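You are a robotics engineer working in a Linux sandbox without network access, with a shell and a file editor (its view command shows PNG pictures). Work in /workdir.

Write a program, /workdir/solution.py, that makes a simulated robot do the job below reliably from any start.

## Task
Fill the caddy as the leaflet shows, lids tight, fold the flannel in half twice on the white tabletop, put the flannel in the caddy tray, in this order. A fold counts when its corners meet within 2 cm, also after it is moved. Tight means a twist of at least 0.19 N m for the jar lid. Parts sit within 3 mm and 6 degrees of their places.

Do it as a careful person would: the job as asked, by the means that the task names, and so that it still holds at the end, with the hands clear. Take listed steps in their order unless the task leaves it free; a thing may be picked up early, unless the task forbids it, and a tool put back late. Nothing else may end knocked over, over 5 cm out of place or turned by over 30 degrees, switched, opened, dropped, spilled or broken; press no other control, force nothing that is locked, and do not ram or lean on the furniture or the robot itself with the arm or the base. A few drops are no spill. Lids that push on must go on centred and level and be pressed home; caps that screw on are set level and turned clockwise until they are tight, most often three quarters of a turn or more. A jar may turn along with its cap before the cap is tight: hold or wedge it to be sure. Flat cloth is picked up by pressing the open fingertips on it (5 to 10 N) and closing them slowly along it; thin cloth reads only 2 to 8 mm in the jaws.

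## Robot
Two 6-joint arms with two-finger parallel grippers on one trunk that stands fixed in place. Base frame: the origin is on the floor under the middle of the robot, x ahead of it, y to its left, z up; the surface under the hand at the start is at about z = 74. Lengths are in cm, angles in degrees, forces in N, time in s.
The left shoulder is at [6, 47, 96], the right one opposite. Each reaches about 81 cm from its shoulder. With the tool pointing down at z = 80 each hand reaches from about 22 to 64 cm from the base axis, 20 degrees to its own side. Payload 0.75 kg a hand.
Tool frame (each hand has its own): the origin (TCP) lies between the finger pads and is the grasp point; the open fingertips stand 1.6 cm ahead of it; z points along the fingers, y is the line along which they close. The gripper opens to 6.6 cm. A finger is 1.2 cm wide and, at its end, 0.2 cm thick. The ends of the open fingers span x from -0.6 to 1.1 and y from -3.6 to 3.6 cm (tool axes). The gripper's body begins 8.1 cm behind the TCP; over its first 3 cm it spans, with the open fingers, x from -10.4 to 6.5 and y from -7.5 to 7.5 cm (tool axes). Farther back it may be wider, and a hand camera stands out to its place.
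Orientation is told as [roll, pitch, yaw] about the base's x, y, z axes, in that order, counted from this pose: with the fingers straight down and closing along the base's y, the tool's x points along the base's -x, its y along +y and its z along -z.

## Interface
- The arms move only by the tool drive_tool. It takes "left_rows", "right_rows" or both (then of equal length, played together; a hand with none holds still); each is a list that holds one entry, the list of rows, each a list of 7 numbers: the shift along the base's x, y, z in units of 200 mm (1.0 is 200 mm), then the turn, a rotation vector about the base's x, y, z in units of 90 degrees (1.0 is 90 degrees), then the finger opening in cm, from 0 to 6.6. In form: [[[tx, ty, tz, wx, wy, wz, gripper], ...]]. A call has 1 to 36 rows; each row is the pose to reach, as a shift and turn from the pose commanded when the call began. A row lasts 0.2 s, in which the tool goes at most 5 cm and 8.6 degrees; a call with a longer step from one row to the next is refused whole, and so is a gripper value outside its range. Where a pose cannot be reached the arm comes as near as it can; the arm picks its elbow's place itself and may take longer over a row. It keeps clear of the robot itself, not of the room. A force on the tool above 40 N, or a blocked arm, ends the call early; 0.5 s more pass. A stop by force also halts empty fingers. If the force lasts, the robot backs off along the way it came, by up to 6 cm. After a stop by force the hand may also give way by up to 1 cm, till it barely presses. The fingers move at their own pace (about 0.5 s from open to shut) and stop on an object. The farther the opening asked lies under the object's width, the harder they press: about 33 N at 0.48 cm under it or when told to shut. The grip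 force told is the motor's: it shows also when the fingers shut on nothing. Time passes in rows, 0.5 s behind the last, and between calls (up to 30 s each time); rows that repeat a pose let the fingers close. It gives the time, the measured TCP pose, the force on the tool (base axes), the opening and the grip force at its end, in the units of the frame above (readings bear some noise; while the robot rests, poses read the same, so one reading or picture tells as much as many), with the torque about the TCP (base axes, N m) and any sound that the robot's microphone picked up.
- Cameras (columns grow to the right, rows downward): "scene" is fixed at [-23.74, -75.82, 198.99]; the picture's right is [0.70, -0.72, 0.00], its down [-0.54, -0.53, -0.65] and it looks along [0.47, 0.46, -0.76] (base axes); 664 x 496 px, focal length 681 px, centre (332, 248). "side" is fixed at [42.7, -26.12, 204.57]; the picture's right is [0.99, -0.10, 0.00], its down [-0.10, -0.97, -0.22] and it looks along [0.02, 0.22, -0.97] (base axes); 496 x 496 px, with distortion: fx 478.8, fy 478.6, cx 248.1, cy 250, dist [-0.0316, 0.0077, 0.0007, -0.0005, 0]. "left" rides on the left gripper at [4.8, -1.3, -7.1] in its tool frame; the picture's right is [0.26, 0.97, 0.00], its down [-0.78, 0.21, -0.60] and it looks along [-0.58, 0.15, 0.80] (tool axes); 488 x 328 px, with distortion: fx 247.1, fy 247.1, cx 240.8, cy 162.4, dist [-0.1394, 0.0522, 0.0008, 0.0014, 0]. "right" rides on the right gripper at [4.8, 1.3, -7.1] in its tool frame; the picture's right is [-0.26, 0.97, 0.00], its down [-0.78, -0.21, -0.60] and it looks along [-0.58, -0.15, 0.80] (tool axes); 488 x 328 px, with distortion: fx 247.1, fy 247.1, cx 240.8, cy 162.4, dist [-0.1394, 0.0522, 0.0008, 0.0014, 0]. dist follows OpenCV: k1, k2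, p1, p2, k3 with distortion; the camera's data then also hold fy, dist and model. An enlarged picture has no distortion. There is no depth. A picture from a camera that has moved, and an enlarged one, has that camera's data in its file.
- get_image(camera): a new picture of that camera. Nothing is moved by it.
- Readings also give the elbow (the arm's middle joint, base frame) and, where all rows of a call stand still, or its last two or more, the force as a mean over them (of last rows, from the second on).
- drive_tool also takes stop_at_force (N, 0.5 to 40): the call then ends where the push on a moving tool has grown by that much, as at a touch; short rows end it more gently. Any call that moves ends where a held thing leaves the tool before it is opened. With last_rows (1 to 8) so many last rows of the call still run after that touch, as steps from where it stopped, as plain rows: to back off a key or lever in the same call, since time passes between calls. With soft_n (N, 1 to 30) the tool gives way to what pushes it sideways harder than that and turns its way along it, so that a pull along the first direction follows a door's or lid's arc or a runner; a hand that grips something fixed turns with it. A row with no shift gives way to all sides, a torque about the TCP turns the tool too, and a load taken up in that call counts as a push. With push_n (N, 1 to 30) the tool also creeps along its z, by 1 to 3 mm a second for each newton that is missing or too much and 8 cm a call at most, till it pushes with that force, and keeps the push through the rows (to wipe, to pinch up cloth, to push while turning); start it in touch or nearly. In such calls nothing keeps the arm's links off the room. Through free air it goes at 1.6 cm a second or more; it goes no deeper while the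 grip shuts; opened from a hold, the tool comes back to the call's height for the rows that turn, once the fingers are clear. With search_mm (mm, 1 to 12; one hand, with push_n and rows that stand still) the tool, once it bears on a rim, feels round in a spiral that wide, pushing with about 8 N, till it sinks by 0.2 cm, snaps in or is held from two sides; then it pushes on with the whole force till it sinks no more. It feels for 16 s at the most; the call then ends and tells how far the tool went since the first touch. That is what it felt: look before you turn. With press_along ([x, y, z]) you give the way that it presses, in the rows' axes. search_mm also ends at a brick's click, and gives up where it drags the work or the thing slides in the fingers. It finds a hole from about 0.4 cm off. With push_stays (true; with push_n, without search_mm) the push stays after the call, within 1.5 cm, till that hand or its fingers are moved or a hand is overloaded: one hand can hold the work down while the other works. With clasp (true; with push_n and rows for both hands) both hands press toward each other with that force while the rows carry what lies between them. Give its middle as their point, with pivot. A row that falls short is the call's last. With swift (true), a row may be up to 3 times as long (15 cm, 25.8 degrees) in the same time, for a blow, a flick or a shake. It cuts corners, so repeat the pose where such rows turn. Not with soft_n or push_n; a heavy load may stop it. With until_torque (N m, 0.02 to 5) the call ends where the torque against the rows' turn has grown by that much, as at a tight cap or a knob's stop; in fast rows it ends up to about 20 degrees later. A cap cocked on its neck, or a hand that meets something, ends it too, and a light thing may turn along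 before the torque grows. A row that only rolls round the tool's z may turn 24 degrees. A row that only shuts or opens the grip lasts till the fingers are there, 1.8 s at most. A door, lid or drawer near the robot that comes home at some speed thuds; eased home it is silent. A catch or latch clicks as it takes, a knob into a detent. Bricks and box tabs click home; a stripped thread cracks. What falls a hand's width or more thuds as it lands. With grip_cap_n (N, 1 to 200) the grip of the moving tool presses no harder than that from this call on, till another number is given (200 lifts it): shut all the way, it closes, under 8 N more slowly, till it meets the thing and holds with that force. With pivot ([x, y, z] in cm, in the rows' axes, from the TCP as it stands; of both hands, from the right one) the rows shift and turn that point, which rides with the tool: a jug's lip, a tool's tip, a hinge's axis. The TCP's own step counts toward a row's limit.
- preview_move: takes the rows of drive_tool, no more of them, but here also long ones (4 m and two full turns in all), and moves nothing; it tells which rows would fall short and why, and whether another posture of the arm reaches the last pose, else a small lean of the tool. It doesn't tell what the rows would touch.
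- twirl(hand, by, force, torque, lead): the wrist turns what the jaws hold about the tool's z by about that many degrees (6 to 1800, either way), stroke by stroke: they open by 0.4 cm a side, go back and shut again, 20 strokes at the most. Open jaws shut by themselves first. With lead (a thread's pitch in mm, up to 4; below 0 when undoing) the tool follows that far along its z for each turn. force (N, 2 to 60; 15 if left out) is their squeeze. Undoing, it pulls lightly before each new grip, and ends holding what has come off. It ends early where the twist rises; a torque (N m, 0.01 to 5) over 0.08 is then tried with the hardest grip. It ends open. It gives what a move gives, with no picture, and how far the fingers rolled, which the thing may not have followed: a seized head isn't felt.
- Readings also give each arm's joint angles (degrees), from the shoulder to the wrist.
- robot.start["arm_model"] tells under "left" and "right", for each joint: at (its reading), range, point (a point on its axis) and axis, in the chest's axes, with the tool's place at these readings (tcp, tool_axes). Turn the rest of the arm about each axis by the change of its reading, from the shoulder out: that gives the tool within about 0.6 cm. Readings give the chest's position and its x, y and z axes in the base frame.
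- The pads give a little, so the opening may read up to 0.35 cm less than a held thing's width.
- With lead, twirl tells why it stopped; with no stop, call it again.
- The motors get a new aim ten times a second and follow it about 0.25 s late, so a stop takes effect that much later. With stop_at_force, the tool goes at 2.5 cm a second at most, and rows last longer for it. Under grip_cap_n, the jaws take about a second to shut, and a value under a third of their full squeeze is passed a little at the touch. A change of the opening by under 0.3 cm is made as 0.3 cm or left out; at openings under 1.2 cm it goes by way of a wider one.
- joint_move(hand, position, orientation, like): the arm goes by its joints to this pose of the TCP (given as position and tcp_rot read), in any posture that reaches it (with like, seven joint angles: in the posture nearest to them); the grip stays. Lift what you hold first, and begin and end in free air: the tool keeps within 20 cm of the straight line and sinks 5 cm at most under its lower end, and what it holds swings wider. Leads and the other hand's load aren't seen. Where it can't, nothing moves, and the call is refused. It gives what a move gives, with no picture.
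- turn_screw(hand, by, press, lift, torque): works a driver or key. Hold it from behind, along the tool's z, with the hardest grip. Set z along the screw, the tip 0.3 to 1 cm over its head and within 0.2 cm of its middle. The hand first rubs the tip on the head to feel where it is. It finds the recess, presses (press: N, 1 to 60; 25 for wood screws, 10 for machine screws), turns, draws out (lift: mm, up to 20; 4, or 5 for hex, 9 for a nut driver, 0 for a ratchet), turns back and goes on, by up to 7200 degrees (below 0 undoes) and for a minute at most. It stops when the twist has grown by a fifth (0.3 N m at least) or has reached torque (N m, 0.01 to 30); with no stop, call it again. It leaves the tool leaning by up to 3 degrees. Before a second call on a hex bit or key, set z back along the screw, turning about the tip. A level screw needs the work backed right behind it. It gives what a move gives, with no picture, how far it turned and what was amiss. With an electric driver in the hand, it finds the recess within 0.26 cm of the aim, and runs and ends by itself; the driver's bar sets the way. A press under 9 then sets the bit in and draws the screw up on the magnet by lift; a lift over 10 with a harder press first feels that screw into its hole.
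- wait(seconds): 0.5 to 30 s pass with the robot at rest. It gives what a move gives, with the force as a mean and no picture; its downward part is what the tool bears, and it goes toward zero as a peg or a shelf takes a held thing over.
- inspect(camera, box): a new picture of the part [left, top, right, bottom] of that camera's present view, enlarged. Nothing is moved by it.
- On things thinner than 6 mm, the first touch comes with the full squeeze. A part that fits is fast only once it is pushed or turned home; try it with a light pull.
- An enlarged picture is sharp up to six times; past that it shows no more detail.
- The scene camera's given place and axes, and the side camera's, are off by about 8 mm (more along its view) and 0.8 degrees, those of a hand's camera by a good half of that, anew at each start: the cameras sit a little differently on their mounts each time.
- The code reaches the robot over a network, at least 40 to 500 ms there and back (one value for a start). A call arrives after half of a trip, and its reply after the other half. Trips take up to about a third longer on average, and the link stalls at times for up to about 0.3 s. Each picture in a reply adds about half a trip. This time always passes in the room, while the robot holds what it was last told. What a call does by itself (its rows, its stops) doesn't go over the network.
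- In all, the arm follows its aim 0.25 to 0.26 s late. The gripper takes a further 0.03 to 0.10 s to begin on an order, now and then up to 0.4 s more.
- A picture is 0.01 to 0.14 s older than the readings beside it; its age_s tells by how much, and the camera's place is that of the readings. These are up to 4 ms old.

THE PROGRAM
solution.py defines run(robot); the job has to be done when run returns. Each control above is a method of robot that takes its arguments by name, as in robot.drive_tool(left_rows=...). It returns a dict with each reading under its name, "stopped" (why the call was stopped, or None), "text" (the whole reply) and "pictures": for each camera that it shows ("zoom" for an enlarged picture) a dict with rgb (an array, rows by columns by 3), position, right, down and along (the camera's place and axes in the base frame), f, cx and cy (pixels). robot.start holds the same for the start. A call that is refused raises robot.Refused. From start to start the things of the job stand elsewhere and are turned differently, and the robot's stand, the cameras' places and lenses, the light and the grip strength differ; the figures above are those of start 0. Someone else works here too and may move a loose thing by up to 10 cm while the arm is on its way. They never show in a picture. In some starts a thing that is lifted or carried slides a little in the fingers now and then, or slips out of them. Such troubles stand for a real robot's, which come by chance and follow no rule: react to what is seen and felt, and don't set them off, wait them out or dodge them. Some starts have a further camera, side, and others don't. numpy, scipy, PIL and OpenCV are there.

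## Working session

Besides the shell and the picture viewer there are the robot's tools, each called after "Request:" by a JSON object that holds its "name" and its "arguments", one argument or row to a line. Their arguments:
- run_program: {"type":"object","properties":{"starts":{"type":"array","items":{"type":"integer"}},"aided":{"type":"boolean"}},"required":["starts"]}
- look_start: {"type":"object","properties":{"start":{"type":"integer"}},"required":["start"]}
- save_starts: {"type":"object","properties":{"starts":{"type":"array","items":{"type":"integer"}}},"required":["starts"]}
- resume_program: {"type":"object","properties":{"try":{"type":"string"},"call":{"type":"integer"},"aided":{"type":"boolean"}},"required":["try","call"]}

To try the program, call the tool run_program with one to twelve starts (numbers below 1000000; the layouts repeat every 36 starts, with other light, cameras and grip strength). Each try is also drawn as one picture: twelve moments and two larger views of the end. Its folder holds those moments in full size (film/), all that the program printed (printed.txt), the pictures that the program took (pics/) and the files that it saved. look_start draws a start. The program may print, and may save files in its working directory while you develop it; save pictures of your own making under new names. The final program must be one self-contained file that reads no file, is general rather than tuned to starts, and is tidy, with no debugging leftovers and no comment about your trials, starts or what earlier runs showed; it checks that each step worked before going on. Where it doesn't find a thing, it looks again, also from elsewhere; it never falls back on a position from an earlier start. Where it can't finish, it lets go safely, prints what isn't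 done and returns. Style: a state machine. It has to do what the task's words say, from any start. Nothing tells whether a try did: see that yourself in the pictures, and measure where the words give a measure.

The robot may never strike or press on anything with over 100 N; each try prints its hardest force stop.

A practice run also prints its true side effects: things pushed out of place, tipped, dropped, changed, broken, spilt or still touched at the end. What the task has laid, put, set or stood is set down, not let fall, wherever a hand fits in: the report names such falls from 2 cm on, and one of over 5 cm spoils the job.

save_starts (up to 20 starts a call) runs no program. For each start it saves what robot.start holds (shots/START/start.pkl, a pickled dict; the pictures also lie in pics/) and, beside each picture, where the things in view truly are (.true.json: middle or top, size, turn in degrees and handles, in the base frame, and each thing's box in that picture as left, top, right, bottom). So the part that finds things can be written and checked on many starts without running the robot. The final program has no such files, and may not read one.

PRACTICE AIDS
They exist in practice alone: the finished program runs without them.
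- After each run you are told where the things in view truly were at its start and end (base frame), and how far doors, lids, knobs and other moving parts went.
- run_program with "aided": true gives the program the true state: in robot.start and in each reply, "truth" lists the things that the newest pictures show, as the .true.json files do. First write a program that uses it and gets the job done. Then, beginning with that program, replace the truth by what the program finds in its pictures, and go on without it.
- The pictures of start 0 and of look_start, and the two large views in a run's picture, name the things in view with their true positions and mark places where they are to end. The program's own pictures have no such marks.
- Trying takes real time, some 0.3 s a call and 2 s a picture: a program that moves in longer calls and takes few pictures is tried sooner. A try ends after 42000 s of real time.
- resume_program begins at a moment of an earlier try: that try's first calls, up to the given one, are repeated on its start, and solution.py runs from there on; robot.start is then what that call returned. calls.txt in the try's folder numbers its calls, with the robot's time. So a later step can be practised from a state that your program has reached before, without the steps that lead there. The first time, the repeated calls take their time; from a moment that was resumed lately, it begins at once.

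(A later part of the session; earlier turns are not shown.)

```bash
cd /workdir && cat src/00_head.py src/10_geometry.py src/15_kinematics.py src/20_arm.py
```

```text
"""Fill the care caddy, fold the flannel twice and lay it in the caddy's tray."""

import math
from collections import namedtuple

import cv2
import numpy as np
from scipy.optimize import least_squares
from scipy.spatial.transform import Rotation

TABLE_Z = 74.0


class Trouble(Exception):
    """A step did not work."""
# ---------------------------------------------------------------- geometry

UP = np.array([0.0, 0.0, 1.0])
HAND_DOWN = np.diag([-1.0, 1.0, -1.0])


def frame(rotation=None, origin=(0.0, 0.0, 0.0)):
    pose = np.eye(4)
    pose[:3, 3] = origin
    if rotation is not None:
        pose[:3, :3] = rotation
    return pose


def turn(vector):
    """Rotation matrix of a rotation vector in radians."""
    return cv2.Rodrigues(np.asarray(vector, float))[0]


def turn_of(rotation):
    return Rotation.from_matrix(rotation).as_rotvec()


def rot_x(angle):
    c, s = math.cos(angle), math.sin(angle)
    return np.array([[1, 0, 0], [0, c, -s], [0, s, c]])


def rot_y(angle):
    c, s = math.cos(angle), math.sin(angle)
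    return np.array([[c, 0, s], [0, 1, 0], [-s, 0, c]])


def rot_z(angle):
    c, s = math.cos(angle), math.sin(angle)
    return np.array([[c, -s, 0], [s, c, 0], [0, 0, 1]])


def nudge(step):
    """Pose made of a shift (cm) and a rotation vector (degrees)."""
    return frame(turn(np.radians(step[3:6])), step[:3])


def shifted(pose, by):
    return frame(pose[:3, :3], pose[:3, 3] + by)


def inverse(pose):
    return frame(pose[:3, :3].T, -pose[:3, :3].T @ pose[:3, 3])


def carry(pose, points):
    return np.asarray(points, float) @ pose[:3, :3].T + pose[:3, 3]


def length(vector):
    return np.linalg.norm(vector, axis=-1)


def unit(vector):
    return vector / np.maximum(length(vector), 1e-9)[..., None]


def heading(vector):
    return math.atan2(vector[1], vector[0])


def toward(angle):
    return np.array([math.cos(angle), math.sin(angle), 0.0])


def at_height(point, z):
    return np.array([point[0], point[1], z], float)


def wrap(angle):
    return (angle + math.pi) % (2 * math.pi) - math.pi


def angle_between(a, b):
    return math.degrees(math.acos(np.clip(np.dot(unit(a), unit(b)), -1, 1)))


def swing(a, b):
    """Rotation vector of the shortest turn from direction a to direction b."""
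    return unit(np.cross(a, b)) * math.radians(angle_between(a, b))


def hand_rotation(yaw, lean=0.0, lean_heading=None):
    """Fingers down, turned by yaw, then tipped by lean toward lean_heading."""
    way = toward(yaw if lean_heading is None else lean_heading)
    return turn(np.cross(way, UP) * lean) @ rot_z(yaw) @ HAND_DOWN
class Kinematics:
    """A six-joint arm: waist, shoulder, elbow and a roll-pitch-roll wrist."""

    FLANGE = np.array([[0.0, 0.0, 1.0], [0.0, 1.0, 0.0], [-1.0, 0.0, 0.0]])

    def __init__(self, model, chest):
        points = np.array(model["point"])
        self.shoulder = points[1] + chest
        upper = points[3] - points[1]
        self.upper = length(upper)
        self.bend = math.atan2(length(upper[:2]), upper[2]) - math.radians(model["at"][1])
        self.fore = length(points[5] - points[3])
        self.hand = length(np.array(model["tcp"]) - points[5])
        limits = np.radians(np.delete(model["range"], 2, axis=0))
        self.low, self.high = limits[:, 0], limits[:, 1]

    def chain(self, q):
        """The tool's pose, the joints' axes and a point on each axis."""
        waist = rot_z(q[0])
        elbow = self.shoulder + waist @ rot_y(q[1] + self.bend)[:, 2] * self.upper
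        forearm = waist @ rot_y(q[1] + q[2] - math.pi / 2)
        wrist = elbow + forearm[:, 0] * self.fore
        hand = forearm @ rot_x(q[3]) @ rot_y(q[4])
        pose = frame(hand @ rot_x(q[5]) @ self.FLANGE, wrist + hand[:, 0] * self.hand)
        axes = np.array([UP, waist[:, 1], waist[:, 1], forearm[:, 0], hand[:, 1], hand[:, 0]])
        return pose, axes, np.array([self.shoulder, self.shoulder, elbow, wrist, wrist, wrist])

    def forward(self, q):
        return self.chain(q)[0]

    def backward(self, pose):
        """Elbow-up joint angles; a pose out of reach gives a stretched arm."""
        wrist = pose[:3, 3] - pose[:3, 2] * self.hand - self.shoulder
        span = min(length(wrist), self.upper + self.fore - 1e-6)
        rise = math.atan2(length(wrist[:2]), wrist[2])
        a, b = self.upper, self.fore
        at_shoulder = math.acos(np.clip((a * a + span * span - b * b) / (2 * a * span), -1, 1))
        at_elbow = math.acos(np.clip((span * span - a * a - b * b) / (2 * a * b), -1, 1))
        q = [heading(wrist), rise - at_shoulder - self.bend, at_elbow + self.bend]
        w = (rot_z(q[0]) @ rot_y(q[1] + q[2] - math.pi / 2)).T @ pose[:3, :3] @ self.FLANGE.T
        return np.array(q + [math.atan2(w[1, 0], -w[2, 0]), math.acos(np.clip(w[0, 0], -1, 1)),
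                             math.atan2(w[0, 1], w[0, 2])])

    def torques(self, q, force, point=None):
        """Joint torques (N m) from a force (N) at a point of the hand."""
        pose, axes, pivots = self.chain(q)
        point = pose[:3, 3] if point is None else point
        return (axes * np.cross((point - pivots) / 100, force)).sum(1)
TIP = np.array([0.0, 0.0, 1.6])


class Arm:
    """One arm: where it truly is, and which commands take it to a pose.

    The joints read off by constant angles (zero) and the camera sits a little
    off its given place (mount); both are found by calibration. Each joint also
    rests beside its command, by its sag under gravity and by its friction.
    """

    OPEN = 6.6
    SAG = np.radians([0.0, 0.14, 0.11, 0.42, 0.40, 0.0])
    FRICTION = np.radians([0.14, 0.19, 0.10, 0.15, 0.18, 0.16])
    GIVE = np.radians([0.14, 0.14, 0.11, 0.42, 0.40, 0.40])
    LOAD_FRICTION = np.radians([0.0, 0.08, 0.08, 0.0, 0.0, 0.0])

    def __init__(self, side, start):
        self.side = side
        self.kin = Kinematics(start["arm_model"][side], np.array(start["chest position"]))
        self.read(start)
        self.zero = np.zeros(6)
        self.given_mount = inverse(self.kin.forward(self.q)) @ given_pose(start["pictures"][side])
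        self.mount = self.given_mount
        self.lag = self.slack(self.q)[0]
        self.grip = self.OPEN

    def read(self, reply):
        side = self.side
        turned = Rotation.from_euler("xyz", reply[side + "_tcp_rot"], degrees=True).as_matrix()
        self.q = self.kin.backward(frame(turned @ HAND_DOWN, reply[side + "_position"]))
        self.width = reply[side + "_grip_width"]
        self.force = np.array(reply.get(side + "_mean force") or reply[side + "_contact_force"])
        self.moment = np.array(reply[side + "_moment"])

    @property
    def pose(self):
        return self.pose_at(self.q)

    @property
    def place(self):
        return self.pose[:3, 3]

    def pose_at(self, q):
        return self.kin.forward(q + self.zero)

    def joints_for(self, pose):
        return self.kin.backward(pose) - self.zero

    def reaches(self, pose, elbow=32.0):
        """Whether the pose is in reach, clear of joint limits and of a stretched elbow."""
        q = self.joints_for(pose)
        margin = np.radians([5, 3, 3, 95, 4, 6])
        return bool(np.all(q > self.kin.low + margin) and np.all(q < self.kin.high - margin)
                    and math.radians(elbow) < q[2] < math.radians(152) and q[4] > 0.25)

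    def bearing(self, point):
        return heading(point - self.kin.shoulder)

    def slack(self, q):
        """Middle and half width of the band in which a command moves no joint."""
        pose, axes, pivots = self.kin.chain(q)
        weights = ((7.8, (pivots[1] + pivots[2]) / 2, 2), (7.8, (pivots[2] + pivots[3]) / 2, 3),
                   (8.8, pivots[4] + 9.0 * pose[:3, 2] - 1.5 * pose[:3, 0], 6))
        load = np.zeros(6)
        for weight, point, joints in weights:
            load[:joints] += (axes * np.cross((point - pivots) / 100, -weight * UP)).sum(1)[:joints]
        return -self.SAG * load, self.FRICTION + self.LOAD_FRICTION * np.abs(load)

    def line(self, goal, pace, start=None, least=2):
        """Joint angles, one set a row, along a straight line with a soft start and end."""
        q0 = self.q if start is None else start
        q1, begin = self.joints_for(goal), self.pose_at(q0)
        shift = goal[:3, 3] - begin[:3, 3]
        tip = swing(begin[:3, 2], goal[:3, 2])
        turning = math.degrees(length(tip) + abs(q1[5] - q0[5]) / 2)
        count = max(least, math.ceil(1.3 * max(length(shift) / pace, turning / min(7.0, 3 * pace))))
        steps = np.minimum(np.minimum(np.arange(1, count + 1), np.arange(count, 0, -1)),
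                           max(1.0, count / 4))
        path = []
        for part in np.cumsum(steps) / steps.sum():
            pose = frame(turn(tip * part) @ begin[:3, :3], begin[:3, 3] + shift * part)
            path.append(np.append(self.joints_for(pose)[:5], q0[5] + (q1[5] - q0[5]) * part))
        return path

    def route(self, goals, pace):
        path = []
        for goal in goals:
            path += self.line(goal, pace, path[-1] if path else None)
        return path

    def commands(self, path):
        """Joint commands that make the joints follow the path despite sag and friction."""
        middle, half = self.slack(self.q)
        side = np.clip((self.lag - middle) / half, -1, 1)
        result, before = [], self.q
        for q in path:
            side = np.clip(side + (q - before) / math.radians(0.04), -1, 1)
            middle, half = self.slack(q)
            result.append(q + middle + half * side)
            before = q
        return result

    def pressing(self, command, force):
        """The command, moved on so far that the fingertips bear down with that force."""
        return command + self.GIVE * self.kin.torques(command, -force * UP, carry(self.kin.forward(command), TIP))

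    def relax(self, gain):
        """In free air the lag lies within the slack: draw the estimate toward it."""
        middle, half = self.slack(self.q)
        self.lag += gain * (np.clip(self.lag, middle - half, middle + half) - self.lag)


class Rig:
    """Both arms, and the calls that move them."""

    def __init__(self, robot):
        self.robot = robot
        self.left = Arm("left", robot.start)
        self.right = Arm("right", robot.start)
        self.arms = (self.left, self.right)

    def other(self, arm):
        return self.right if arm is self.left else self.left

    def call(self, name, **arguments):
        aims = [arm.q + arm.lag for arm in self.arms]
        reply = getattr(self.robot, name)(**arguments)
        for arm, aim in zip(self.arms, aims):
            arm.read(reply)
            arm.lag = aim - arm.q
        return reply

    def play(self, commands, grips=None, **options):
        """Send joint commands ({arm: one a row}); returns why the arms stopped early, or None."""
        arms = list(commands)
        count = max(len(commands[arm]) for arm in arms)
        tracks = {}
        for arm in arms:
            grip = np.atleast_1d((grips or {}).get(arm, arm.grip))
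            tracks[arm] = np.array([np.append(commands[arm][min(k, len(commands[arm]) - 1)],
                                              grip[min(k, len(grip) - 1)]) for k in range(count)])
        tracks = self.subdivide(tracks)
        while len(tracks[arms[0]]):
            rows = {arm: self.rows(arm, tracks[arm][:36]) for arm in arms}
            count = min(len(some) for some in rows.values())
            reply = self.call("drive_tool", **{arm.side + "_rows": [rows[arm][:count]] for arm in arms},
                              **options)
            for arm in arms:
                arm.grip = float(tracks[arm][count - 1, 6])
                arm.lag = tracks[arm][count - 1, :6] - arm.q
                tracks[arm] = tracks[arm][count:]
            if reply["stopped"]:
                for arm in arms:
                    arm.lag = np.zeros(6)
                return reply["stopped"]
            if "out of reach" in reply["text"]:
                for arm in arms:
                    arm.lag = arm.slack(arm.q)[0]
                return "a hand is out of reach"
        return None

    @staticmethod
    def subdivide(tracks):
        """Put in rows wherever a step would be longer than the robot takes."""
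        last = {arm: np.append(arm.q + arm.lag, tracks[arm][0, 6]) for arm in tracks}
        result = {arm: [] for arm in tracks}
        for rows in zip(*tracks.values()):
            need = 1
            for arm, row in zip(tracks, rows):
                step = inverse(arm.kin.forward(last[arm])) @ arm.kin.forward(row)
                need = max(need, math.ceil(length(step[:3, 3]) / 4.6),
                           math.ceil(math.degrees(length(turn_of(step[:3, :3]))) / 8.0))
            for arm, row in zip(tracks, rows):
                result[arm] += list(np.linspace(last[arm], row, need + 1)[1:])
                last[arm] = row
        return {arm: np.array(rows) for arm, rows in result.items()}

    @staticmethod
    def rows(arm, track):
        """The track's first rows, as far as they stay within a half turn."""
        base, rows = arm.kin.forward(arm.q + arm.lag), []
        for row in track:
            pose = arm.kin.forward(row)
            turned = np.degrees(turn_of(pose[:3, :3] @ base[:3, :3].T))
            if length(turned) > 170:
                break
            rows.append([float(v) for v in (*(pose[:3, 3] - base[:3, 3]) / 20, *turned / 90,
                                            np.clip(row[6], 0, Arm.OPEN))])
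        return rows

    def follow(self, paths, grips=None, touching=False, **options):
        """Run joint paths ({arm: path}); a stop is a trouble."""
        stop = self.play({arm: arm.commands(path) for arm, path in paths.items()}, grips, **options)
        if stop:
            raise Trouble(stop)
        if not touching:
            for arm in paths:
                arm.relax(0.6)

    def move(self, arm, *goals, pace=3.5, grip=None, touching=False):
        self.follow({arm: arm.route(goals, pace)}, None if grip is None else {arm: grip}, touching)

    def settle(self, arm, goal, tip=0.0, within=0.05, tries=6):
        """Correct the hand until the point that far ahead of the TCP is on its goal."""
        for attempt in range(tries + 1):
            miss = carry(goal, tip * UP) - carry(arm.pose, tip * UP)
            if (length(miss[:2]) < within and abs(miss[2]) < 3 * within) or attempt == tries:
                return length(miss[:2])
            self.follow({arm: arm.line(goal, 1.0, least=3)})

    def press(self, arm, goal, force, pace=0.6):
        """Move to the goal and bear down there; returns how far the hand stays above it."""
        commands = arm.commands(arm.line(goal, pace, least=3))
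        forces = np.linspace(0, force, 2 + math.ceil(force / 4))[1:]
        stop = self.play({arm: commands + [arm.pressing(commands[-1], f) for f in forces]})
        if stop:
            raise Trouble(stop)
        return arm.place[2] - goal[2, 3]

    def set_grip(self, arm, width, rows=2, **options):
        widths = np.linspace(arm.grip, width, rows + 1)[1:] if rows > 2 else width
        return self.play({arm: [arm.q + arm.lag] * rows}, {arm: widths}, **options)
```

```bash
cd /workdir && cat src/30_view.py src/35_caddy.py src/37_parts.py
```

```text
# ---------------------------------------------------------------- pictures

# Ranges of log(red/green), log(blue/green) and brightness, with the tabletop as white.
ANY = (-9.0, 9.0)
MATERIALS = {
    "walnut": ((0.14, 0.65), (-0.60, -0.04), (0.08, 0.58)),
    "light": ((-0.15, 0.17), (-0.35, 0.15), (0.26, 9.0)),
    "felt": ((-0.15, 0.13), (-0.35, 0.15), ANY),
    "table": ((-0.14, 0.14), (-0.18, 0.16), (0.36, 9.0)),
    "white": ((-0.12, 0.12), (-0.12, 0.14), (0.50, 9.0)),
    "grey": ((-0.14, 0.14), (-0.16, 0.16), (0.18, 0.95)),
    "shade": ((-0.14, 0.14), (-0.16, 0.16), (0.20, 9.0)),
    "black": ((-0.30, 0.25), (-0.30, 0.35), (-9.0, 0.27)),
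    "teal": ((-9.0, -0.13), (-0.22, 0.30), ANY),
    "deep teal": ((-9.0, -0.40), (-0.22, 0.30), ANY),
    "blue": ((-9.0, 0.06), (0.12, 9.0), ANY),
    "deep blue": ((-9.0, -0.18), (0.38, 9.0), ANY),
    "red": ((0.55, 9.0), (-0.30, 0.25), ANY),
    "yellow": ((-0.05, 0.42), (-9.0, -0.27), (0.33, 9.0)),
    "deep yellow": ((-0.05, 0.55), (-9.0, -0.80), (0.25, 9.0)),
    "beech": ((0.10, 0.40), (-0.78, -0.24), (0.42, 9.0)),
    "purple": ((0.14, 0.80), (0.22, 1.10), ANY),
}


def given_pose(picture):
    u, _, v = np.linalg.svd(np.stack([picture["right"], picture["down"], picture["along"]], 1))
    return frame(u @ v, picture["position"])


def sample(image, uv):
    """Bilinear lookup at pixel coordinates of any shape; zero outside the picture."""
    flat = np.asarray(uv, np.float32).reshape(-1, 2)
    grid = np.resize(flat, (len(flat) // 1024 + 1, 1024, 2)) if len(flat) else np.zeros((1, 1, 2), np.float32)
    values = cv2.remap(image, grid[..., 0], grid[..., 1], cv2.INTER_LINEAR)
    return values.reshape(-1, *image.shape[2:])[:len(flat)].reshape(uv.shape[:-1] + image.shape[2:])


def white_of(rgb):
    """The colour of the tabletop: the common colour among the bright, unclipped pixels."""
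    pixels = cv2.GaussianBlur(rgb.astype(np.float32), (0, 0), 1.5)[::3, ::3].reshape(-1, 3)
    pixels = pixels[(pixels.max(1) < 245) & (pixels.min(1) > 10)]
    pixels = pixels[pixels.min(1) >= np.percentile(pixels.min(1), 88)]
    blueness = pixels[:, 2] / pixels[:, 0]
    return np.median((pixels / pixels[:, 1:2])[blueness >= np.percentile(blueness, 40)], axis=0)


class View:
    """A white-balanced picture with its camera's lens and pose."""

    def __init__(self, picture, pose, white):
        self.pose = pose
        self.focal = np.array([picture["f"], picture.get("fy", picture["f"])])
        self.centre = np.array([picture["cx"], picture["cy"]]) - 0.5
        self.dist = np.array(picture.get("dist", np.zeros(5)), float)
        image = cv2.GaussianBlur(picture["rgb"].astype(np.float32), (0, 0), 0.7) / white.astype(np.float32)
        self.image = image / max(float(np.percentile(image[..., 1], 92)), 100.0)
        self.size = np.array(image.shape[1::-1])
        logs = np.log(cv2.GaussianBlur(self.image, (0, 0), 0.7) + 0.03)
        self.features = (logs[..., 0] - logs[..., 1], logs[..., 2] - logs[..., 1], self.image[..., 1])
        self.clear = np.ones(image.shape[:2], np.float32)
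        self.maps = {}

    @property
    def eye(self):
        return self.pose[:3, 3]

    def material(self, name):
        """For each pixel, how well (0 to 1) its colour fits the material."""
        if name not in self.maps:
            fit = np.ones_like(self.clear)
            for feature, (low, high) in zip(self.features, MATERIALS[name]):
                fit *= np.clip(np.minimum(feature - low, high - feature) / 0.08 + 0.5, 0, 1)
            if name == "shade":
                fit *= np.clip(self.dimness() / 0.1 - 1.0, 0, 1)
            self.maps[name] = fit
        return self.maps[name]

    def dimness(self):
        """By what share each pixel is darker than the tabletop around it."""
        span = int(np.clip(7.0 * self.focal[0] / max(self.eye[2] - TABLE_Z, 5.0), 15, 250))
        green = self.image[..., 1]
        return 1 - green / (cv2.morphologyEx(green, cv2.MORPH_CLOSE, np.ones((span, span), np.uint8)) + 1e-3)

    def image_of(self, local):
        """Pixel coordinates of points given in the camera's own frame."""
        flat = local[..., :2] / np.maximum(local[..., 2:], 0.3)
        if self.dist.any():
            k1, k2, p1, p2, _ = self.dist
            x, y = flat[..., 0], flat[..., 1]
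            r2 = np.minimum(x * x + y * y, 2.5)
            radial = 1 + r2 * (k1 + r2 * k2)
            flat = np.stack([x * radial + 2 * p1 * x * y + p2 * (r2 + 2 * x * x),
                             y * radial + p1 * (r2 + 2 * y * y) + 2 * p2 * x * y], -1)
        return flat * self.focal + self.centre

    def project(self, points):
        return self.image_of(carry(inverse(self.pose), points))

    def rays(self, uv):
        """Unit directions, in the base frame, through pixels."""
        flat = ((np.asarray(uv, float) - self.centre) / self.focal).reshape(-1, 1, 2)
        if self.dist.any() and len(flat):
            flat = cv2.undistortPoints(flat, np.eye(3), self.dist)
        flat = flat.reshape(*np.shape(uv)[:-1], 2)
        return unit(np.concatenate([flat, np.ones_like(flat[..., :1])], -1) @ self.pose[:3, :3].T)

    def on_level(self, uv, z):
        rays = self.rays(uv)
        return self.eye + rays * ((z - self.eye[2]) / np.minimum(rays[..., 2:], -1e-3))

    def hide(self, points, margin=2):
        """Rule out the pixels covered by the convex hull of the points."""
        local = carry(inverse(self.pose), points)
        local = local[local[:, 2] > 0.5]
        if len(local) > 2:
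            corners = local[cv2.convexHull((local[:, :2] / local[:, 2:]).astype(np.float32), returnPoints=False)[:, 0]]
            border = np.linspace(corners, np.roll(corners, -1, axis=0), 8, axis=1).reshape(-1, 3)
            outline = np.round(np.clip(self.image_of(border), -3000, 3000)).astype(np.int32)
            cv2.fillPoly(self.clear, [outline], 0)
            cv2.polylines(self.clear, [outline], True, 0, 2 * margin)


# Points on a model's edges, the way each edge runs and faces, and the materials on its two sides.
Edges = namedtuple("Edges", "points along outward inner outer")
Matches = namedtuple("Matches", "view points targets normals expected")


def edge_pixels(view, pose, edges):
    """Where the edges lie in the picture, and their normals there."""
    uv, ahead, aside = (view.project(carry(pose, edges.points + step))
                        for step in (0, 0.02 * edges.along, 0.02 * edges.outward))
    normals = unit(ahead - uv)[:, ::-1] * [1, -1]
    return uv, normals * np.sign(((aside - uv) * normals).sum(1, keepdims=True))


def side_fit(view, names, others, uv):
    """How well the pixels fit each edge's material; for a background, how badly the other side's."""
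    fit = np.ones(uv.shape[:-1], np.float32)
    for name, other in set(zip(names, others)):
        rows = (names == name) & (others == other)
        if name:
            fit[rows] = sample(view.material(name), uv[rows])
        elif other not in ("white", "grey"):
            fit[rows] = 1 - sample(view.material(other), uv[rows])
    return fit * sample(view.clear, uv)


def match_edges(view, pose, edges, reach):
    """Search across each edge, up to reach pixels, for the change between its two materials."""
    uv, normals = edge_pixels(view, pose, edges)
    offsets = np.arange(-reach - 3, reach + 3.1, 0.5)
    line = uv[:, None] + offsets[:, None] * normals[:, None]
    colours = sample(view.image, line)
    change = length(colours[:, 8:-4] - colours[:, 4:-8])
    fit = (side_fit(view, edges.inner, edges.outer, line[:, :-12])
           * side_fit(view, edges.outer, edges.inner, line[:, 12:]))
    brighter = 1 * (edges.inner == "white") - 1 * (edges.outer == "white")
    fit *= (colours[:, 4:-8, 1] - colours[:, 8:-4, 1]) * brighter[:, None] >= 0
    offsets = offsets[6:-6]
    peaks = np.zeros(change.shape, bool)
    peaks[:, 1:-1] = (change[:, 1:-1] >= change[:, :-2]) & (change[:, 1:-1] > change[:, 2:])
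    strength = change * fit * peaks
    score = (np.minimum(strength, 0.15) + 0.1 * strength) * np.exp(-0.5 * (offsets / reach) ** 2)
    rows, best = np.arange(len(uv)), np.clip(score.argmax(1), 1, len(offsets) - 2)
    a, b, c = (change[rows, best + k] for k in (-1, 0, 1))
    found = offsets[best] + 0.5 * np.clip(0.5 * (a - c) / np.minimum(a - 2 * b + c, -1e-6), -1, 1)
    visible = sample(view.clear, line[:, len(line[0]) // 2 + np.array([-6, 6])]).min(1) > 0.9
    good = (strength[rows, best] > 0.035) & visible
    return Matches(view, edges.points[good], (uv + found[:, None] * normals)[good], normals[good],
                   int(visible.sum()))


def misses(matches, pose):
    """Distances, in pixels, from the model's edges to those found."""
    return ((matches.view.project(carry(pose, matches.points)) - matches.targets) * matches.normals).sum(1)


def best_shift(view, pose, edges, reach):
    """The shift in pixels, up to reach, at which the edges fit the picture best."""
    uv, normals = edge_pixels(view, pose, edges)
    steps = np.linspace(-reach, reach, 31)
    shifts = np.stack(np.meshgrid(steps, steps), -1).reshape(-1, 2)
    gap = max(3.0, reach / 10)
    inner = side_fit(view, edges.inner, edges.outer, (uv - gap * normals)[:, None] + shifts)
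    outer = side_fit(view, edges.outer, edges.inner, (uv + gap * normals)[:, None] + shifts)
    step = length(np.subtract(*(sample(view.image, (uv + side * gap * normals)[:, None] + shifts) for side in (-1, 1))))
    return shifts[(inner * outer * np.minimum(step, 0.25)).sum(0).argmax()]


Fit = namedtuple("Fit", "pose values spread information support count")


def fit_model(views, edges_of, pose_of, spread, reaches=(8, 5, 3, 2), values=None):
    """Fit a model's edges to pictures.

    pose_of(values) is the model's pose; each value is zero give or take its
    spread. support is the share of the edges in sight that were found in place.
    """
    spread = np.asarray(spread, float)
    values = np.zeros(len(spread)) if values is None else np.array(values, float)
    for reach in reaches:
        pose = pose_of(values)
        found = [match_edges(view, pose, edges_of(view, pose), reach) for view in views]
        width = max(0.6, reach / 4)
        for _ in range(4):
            miss, *moved = (np.concatenate([misses(m, pose_of(values + step)) for m in found])
                            for step in np.vstack([0 * spread, 1e-3 * np.eye(len(spread))]))
            slopes = (np.array(moved) - miss).T / 1e-3
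            weights = 1 / (1 + (miss / width) ** 2) / (1.0 + width) ** 2
            information = slopes.T @ (slopes * weights[:, None])
            total = information + np.diag(spread ** -2.0)
            values = values - np.linalg.solve(total, slopes.T @ (weights * miss) + values / spread ** 2)
    count = int((np.abs(miss) < 1.2).sum())
    return Fit(pose_of(values), values, np.sqrt(np.diag(np.linalg.inv(total))), information,
               count / max(1, sum(m.expected for m in found)), count)
# ---------------------------------------------------------------- the caddy

# In the caddy's own frame: origin under its middle, y from the holes toward the tray.
CADDY_HALF = np.array([10.2, 14.8])
CADDY_TOP = 2.96
HOLLOW_TOP = 2.9
CADDY_FLOOR = 0.95
HOLE_FLOOR = 0.8
TRAY_MIDDLE = np.array([0.0, 4.6])
TRAY_HALF = 9.36
HOLES = {"jar": (-6.4, -10.0, 2.62), "bottle": (0.8, -12.0, 1.63),
         "loupe": (7.4, -12.0, 1.52), "brush": (4.0, -7.0, 0.84)}


def circle(count):
    angles = np.linspace(0, 2 * math.pi, count, endpoint=False)
    return np.stack([np.cos(angles), np.sin(angles)], 1)


def rectangle(half, count):
    """Points along a rectangle's sides, with their outward normals."""
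    normals = np.repeat(circle(4).round(), count, axis=0)
    slide = np.tile(np.linspace(-0.93, 0.93, count), 4)[:, None]
    return (normals + slide * normals[:, ::-1]) * half, normals


def with_height(flat, z):
    return np.concatenate([flat, np.broadcast_to(np.asarray(z, float)[..., None], flat.shape[:-1] + (1,))], -1)


def caddy_edges(view, pose):
    """The edges between wood and tabletop or felt that this camera can see.

    A wall that is seen at a grazing angle mirrors the felt and looks pale, so
    its foot is used only where the camera faces it well.
    """
    eye = carry(inverse(pose), view.eye)
    dense = 2 if eye[2] < 26 else 1
    rim, normals = rectangle(CADDY_HALF, 28 * dense)
    turned_away = ((eye[:2] - rim) * normals).sum(1) < 0
    pieces = [(with_height(rim, CADDY_TOP)[turned_away], normals[turned_away], np.full(turned_away.sum(), "light"))]
    rim, normals = rectangle(TRAY_HALF, 28 * dense)
    hollows = [(TRAY_MIDDLE, rim, -normals, "light", lambda d: np.abs(d).max(1) < TRAY_HALF - 0.15)]
    for x, y, radius in HOLES.values():
        ring = circle(round((14 * radius + 10) * dense))
        hollows.append((np.array([x, y]), ring * radius, -ring, "felt", lambda d, r=radius: length(d) < r - 0.15))
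    for middle, rim, normals, floor, inside in hollows:
        top, foot = (with_height(middle + rim, z) for z in (HOLLOW_TOP, CADDY_FLOOR))
        facing = np.degrees(np.arcsin((unit(eye - foot)[:, :2] * normals).sum(1)))
        for points, other, sharp in ((top, CADDY_FLOOR, facing < 6), (foot, HOLLOW_TOP, facing > 21)):
            through = eye + (points - eye) * (other - eye[2]) / (points[0, 2] - eye[2])
            seen = sharp & (inside(through[:, :2] - middle) | (np.abs(facing) < 6) & (floor == "light"))
            pieces.append((points[seen], normals[seen], np.full(seen.sum(), floor)))
    points, normals, beside = (np.concatenate(column) for column in zip(*pieces))
    outward = with_height(normals, 0.0)
    return Edges(points, np.cross(UP, outward), outward, np.full(len(points), "walnut"), beside)


def table_pose(x, y, yaw):
    """Pose of a thing that stands on the table; yaw in degrees."""
    return frame(rot_z(math.radians(yaw)), (x, y, TABLE_Z))


def table_values(pose):
    return np.array([pose[0, 3], pose[1, 3], math.degrees(heading(pose[:3, 0]))])


def table_grid(step, low=(12.0, -60.0), high=(80.0, 70.0)):
    """Points on the tabletop's plane; rows go with y and columns with x."""
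    xs, ys = (np.arange(a, b, step) for a, b in zip(low, high))
    return with_height(np.stack(np.meshgrid(xs, ys), -1), TABLE_Z)


def search_caddy(view):
    """The likeliest pose of the caddy in a picture of the table, and a score up to 1."""
    step = 0.6
    grid = table_grid(step)
    uv = view.project(grid + 2.5 * UP)
    wood, light = (sample(view.material(name) * view.clear, uv) for name in ("walnut", "light"))
    cells = np.arange(-35, 36) * step
    around = np.stack(np.meshgrid(cells, cells), -1)
    found = []
    for yaw in range(0, 360, 4):
        local = around @ rot_z(math.radians(yaw))[:2, :2]
        outside = (np.abs(local) - CADDY_HALF).max(-1)
        off_tray = np.abs(local - TRAY_MIDDLE).max(-1) - TRAY_HALF
        solid = (outside < 0) & (off_tray > -0.2)
        for x, y, radius in HOLES.values():
            solid &= length(local - (x, y)) > radius
        on_deck = local[..., 1] < TRAY_MIDDLE[1] - TRAY_HALF
        score = 1.0
        for colour, zone in ((wood, solid & on_deck), (wood, solid & ~on_deck), (light, off_tray < -1.2),
                             (light, (outside > 1.0) & (outside < 3.0))):
            score = score * cv2.filter2D(colour, -1, (zone / zone.sum()).astype(np.float32),
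                                         borderType=cv2.BORDER_CONSTANT).clip(0.02, 1)
        row, column = np.unravel_index(score.argmax(), score.shape)
        found.append((float(score[row, column]), table_pose(*grid[row, column, :2], yaw)))
    return max(found, key=lambda entry: entry[0])


def sight_caddy(view, pose, doubt):
    """The caddy's full pose as this picture shows it, given a guess off by up to doubt degrees."""
    reaches = (3, 2)
    if doubt > 0.5:
        shift = best_shift(view, pose, caddy_edges(view, pose), view.focal[0] * math.radians(doubt))
        aimed = np.degrees(shift / view.focal)
        pose = view.pose @ nudge([0, 0, 0, -aimed[1], aimed[0], 0]) @ inverse(view.pose) @ pose
        reaches = (14, 10, 7, 4, 3, 2, 2)
    return fit_model([view], caddy_edges, lambda v: pose @ nudge(v), [2, 2, 2, 4, 4, 6], reaches)
# ---------------------------------------------------------------- the loose parts

class Part:
    """A round part, described from the middle of its foot upward.

    Each entry of the profile is a radius, a height and the material of the
    surface up to the next entry (None where its look varies). The fingertips
    hold it at the height hold, where the jaws read width.
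    """

    def __init__(self, name, colour, hold, width, *profile):
        self.name, self.colour, self.hold, self.width = name, colour, hold, width
        self.radii, self.heights = np.array([entry[:2] for entry in profile], float).T
        self.heights += 1e-3 * np.arange(len(profile))
        self.materials = np.array([entry[2] or "?" for entry in profile[:-1]] + [""])
        self.radius, self.top = self.radii.max(), self.heights.max()
        levels = np.linspace(0, len(profile) - 1, 4 * len(profile) - 3)
        rings = {(round(np.interp(k, range(len(profile)), self.radii), 1),
                  round(2 * np.interp(k, range(len(profile)), self.heights)) / 2) for k in levels}
        self.skin = np.vstack([with_height(circle(round(5 * r) + 4) * r, min(z, self.top)) for r, z in sorted(rings)])
        self.outline = np.vstack([with_height(circle(10) * 1.06 * r, z)
                                  for r, z in zip(self.radii, self.heights) if r > 0.5])

    def first_hit(self, eye, points):
        """For rays from the eye: where they meet the part (1 is at the point), and what material."""
        rise, way = np.diff(self.heights), (points - eye)[:, None]
        slope = np.diff(self.radii) / rise
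        r0, r1 = self.radii[:-1] + slope * (eye[2] - self.heights[:-1]), slope * way[..., 2]
        a, b = (way[..., :2] ** 2).sum(-1) - r1 ** 2, way[..., :2] @ eye[:2] - r0 * r1
        square = b * b - a * (eye[:2] @ eye[:2] - r0 ** 2)
        far = (np.multiply.outer([-1, 1], np.sqrt(np.maximum(square, 0))) - b) / np.where(a == 0, 1e-9, a)
        share = (eye[2] + far * way[..., 2] - self.heights[:-1]) / rise
        far = np.where((square >= 0) & (share >= 0) & (share <= 1), far, np.inf).min(0)
        return far.min(1), self.materials[np.where(np.isfinite(far.min(1)), far.argmin(1), -1)]

    def contours(self, eye):
        """Points, with their tangents, on the profile's circles and on the outlines of its walls."""
        points, along = [], []
        for k, (r, z) in enumerate(zip(self.radii, self.heights)):
            if r > 0.2:
                ring = circle(round(16 * r) + 16)
                points.append(with_height(ring * r, z))
                along.append(np.cross(UP, with_height(ring, 0.0)))
            if k and abs(z - self.heights[k - 1]) > 0.4:
                slope = (r - self.radii[k - 1]) / (z - self.heights[k - 1])
                cosine = (r + slope * (eye[2] - z)) / max(length(eye[:2]), 1e-6)
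                for side in (-1, 1) if abs(cosine) < 1 else ():
                    out = toward(heading(eye) + side * math.acos(cosine))
                    ends = out * self.radii[k - 1:k + 1, None] + UP * self.heights[k - 1:k + 1, None]
                    line = np.linspace(*ends, round(3 * length(ends[1] - ends[0])) + 3)[1:-1]
                    points.append(line)
                    along.append(np.tile(unit(ends[1] - ends[0]), (len(line), 1)))
        return np.vstack(points), np.vstack(along)

    def edges(self, view, pose, lowest=0.0):
        """The part's edges, from that height up, that this camera can see."""
        eye = carry(inverse(pose), view.eye)
        points, along = self.contours(eye)
        across, distance = unit(np.cross(along, points - eye)), length(points - eye)
        pixel = across * (distance / view.focal[0])[:, None]
        (inner, outer), further = ([self.first_hit(eye, points + side * step * pixel)[1] for side in (-1, 1)]
                                   for step in (0.2, 1.2))
        keep = (((self.first_hit(eye, points)[0] - 1) * distance > -0.1) & (inner != outer)
                & (inner == further[0]) & (outer == further[1]) & (inner != "?") & (outer != "?")
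                & (points[:, 2] >= lowest))
        swap = inner == ""
        return Edges(points[keep], along[keep], np.where(swap[:, None], -across, across)[keep],
                     np.where(swap, outer, inner)[keep], np.where(swap, inner, outer)[keep])


JAR = Part("jar", "shade", 2.8, 5.2,
           (0, 0, "grey"), (2.52, 0, "grey"), (2.6, 0.1, "grey"), (2.6, 4.35, "white"), (2.42, 4.6, "grey"),
           (2.42, 5.6, "white"), (2.17, 5.6, "grey"), (2.17, 0.3, "grey"), (0, 0.3, None))
SIEVE = Part("sieve", "red", 3.8, 1.36,
             (0, 0, "red"), (1.85, 0, "red"), (1.93, 1.4, "red"), (1.8, 1.47, "red"), (0.3, 0.3, "red"),
             (0.3, 3.45, "red"), (0.68, 3.45, "red"), (0.68, 4.6, "red"), (0.58, 4.7, "red"), (0, 4.7, None))
LID = Part("lid", "deep teal", 0.35, 5.6,
           (0, 0, "teal"), (2.8, 0, "teal"), (2.8, 1.4, "teal"), (2.7, 1.5, "teal"), (0, 1.5, None))
BOTTLE = Part("bottle", "deep blue", 4.6, 3.2,
              (0, 0, "blue"), (1.5, 0, "blue"), (1.6, 0.12, "blue"), (1.6, 2.9, None), (1.6, 5.9, "blue"),
              (1.6, 6.9, "blue"), (1.48, 7.25, "blue"), (1.15, 7.55, "blue"), (0.8, 7.6, "light"),
              (0.8, 8.3, "light"), (0.3, 8.3, "light"), (0.24, 9.0, "light"), (0, 9.0, None))
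CAP = Part("cap", "deep yellow", 0.45, 2.2,
           (0, 0, "yellow"), (1.1, 0, "yellow"), (1.1, 1.78, "yellow"), (0.98, 1.9, "yellow"), (0, 1.9, None))
LOUPE = Part("loupe", "black", 3.2, 4.1,
             (0, 0, "black"), (1.5, 0, "black"), (1.5, 1.75, None), (1.5, 2.25, "black"), (1.52, 2.4, "black"),
             (2.05, 4.3, "black"), (2.0, 4.4, "black"), (1.85, 4.4, None), (0, 1.0, None))
BRUSH = Part("brush", "beech", 3.4, 1.6,
             (0, 0, "beech"), (0.7, 0, "beech"), (0.8, 0.15, "beech"), (0.8, 5.4, "beech"), (0.68, 5.85, None),
             (0.66, 7.15, "black"), (0.82, 9.0, "black"), (0, 9.1, None))
PARTS = (JAR, SIEVE, LID, BOTTLE, CAP, LOUPE, BRUSH)


def colour_blobs(view, part):
    """Pixel positions of patches that have the part's colour and about its size, the largest first."""
    mask = (view.material(part.colour) * view.clear > 0.5).astype(np.uint8)
    mask = cv2.morphologyEx(mask, cv2.MORPH_CLOSE, np.ones((3, 3), np.uint8))
    _, _, stats, middles = cv2.connectedComponentsWithStats(mask)
    places = view.on_level(middles[1:], TABLE_Z + part.top / 2)
    areas = stats[1:, cv2.CC_STAT_AREA] * (length(places - view.eye) / view.focal[0]) ** 2
    whole = part.radius * (2 * part.top + math.pi * part.radius)
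    return [places[k] for k in np.argsort(-areas) if 0.02 * whole < areas[k] < 2.5 * whole]


def fit_standing(view, part, place, doubt, height_doubt=0.12):
    """Fit the upright part near a place that is off by up to doubt cm."""
    pose = frame(None, place)
    reach = view.focal[0] * doubt / length(place + part.top / 2 * UP - view.eye)
    if reach > 8:
        middle = place + part.top / 2 * UP
        shift = best_shift(view, pose, part.edges(view, pose), reach)
        pose = shifted(pose, view.on_level(view.project(middle) + shift, middle[2]) - middle)
    reaches = [r for r in (12, 8, 5) if r < reach / 2] + [4, 3, 2]
    return fit_model([view], part.edges, lambda v: shifted(pose, v), [1.0, 1.0, height_doubt], reaches)


def convinces(fit, part):
    """Whether enough of the part's edges were found; shadows easily pass for the white jar's."""
    return fit.support > (0.58 if part is JAR else 0.42) and fit.count >= (60 if part is JAR else 15)


def merit(fit):
    return fit.support * fit.count ** 0.5
```

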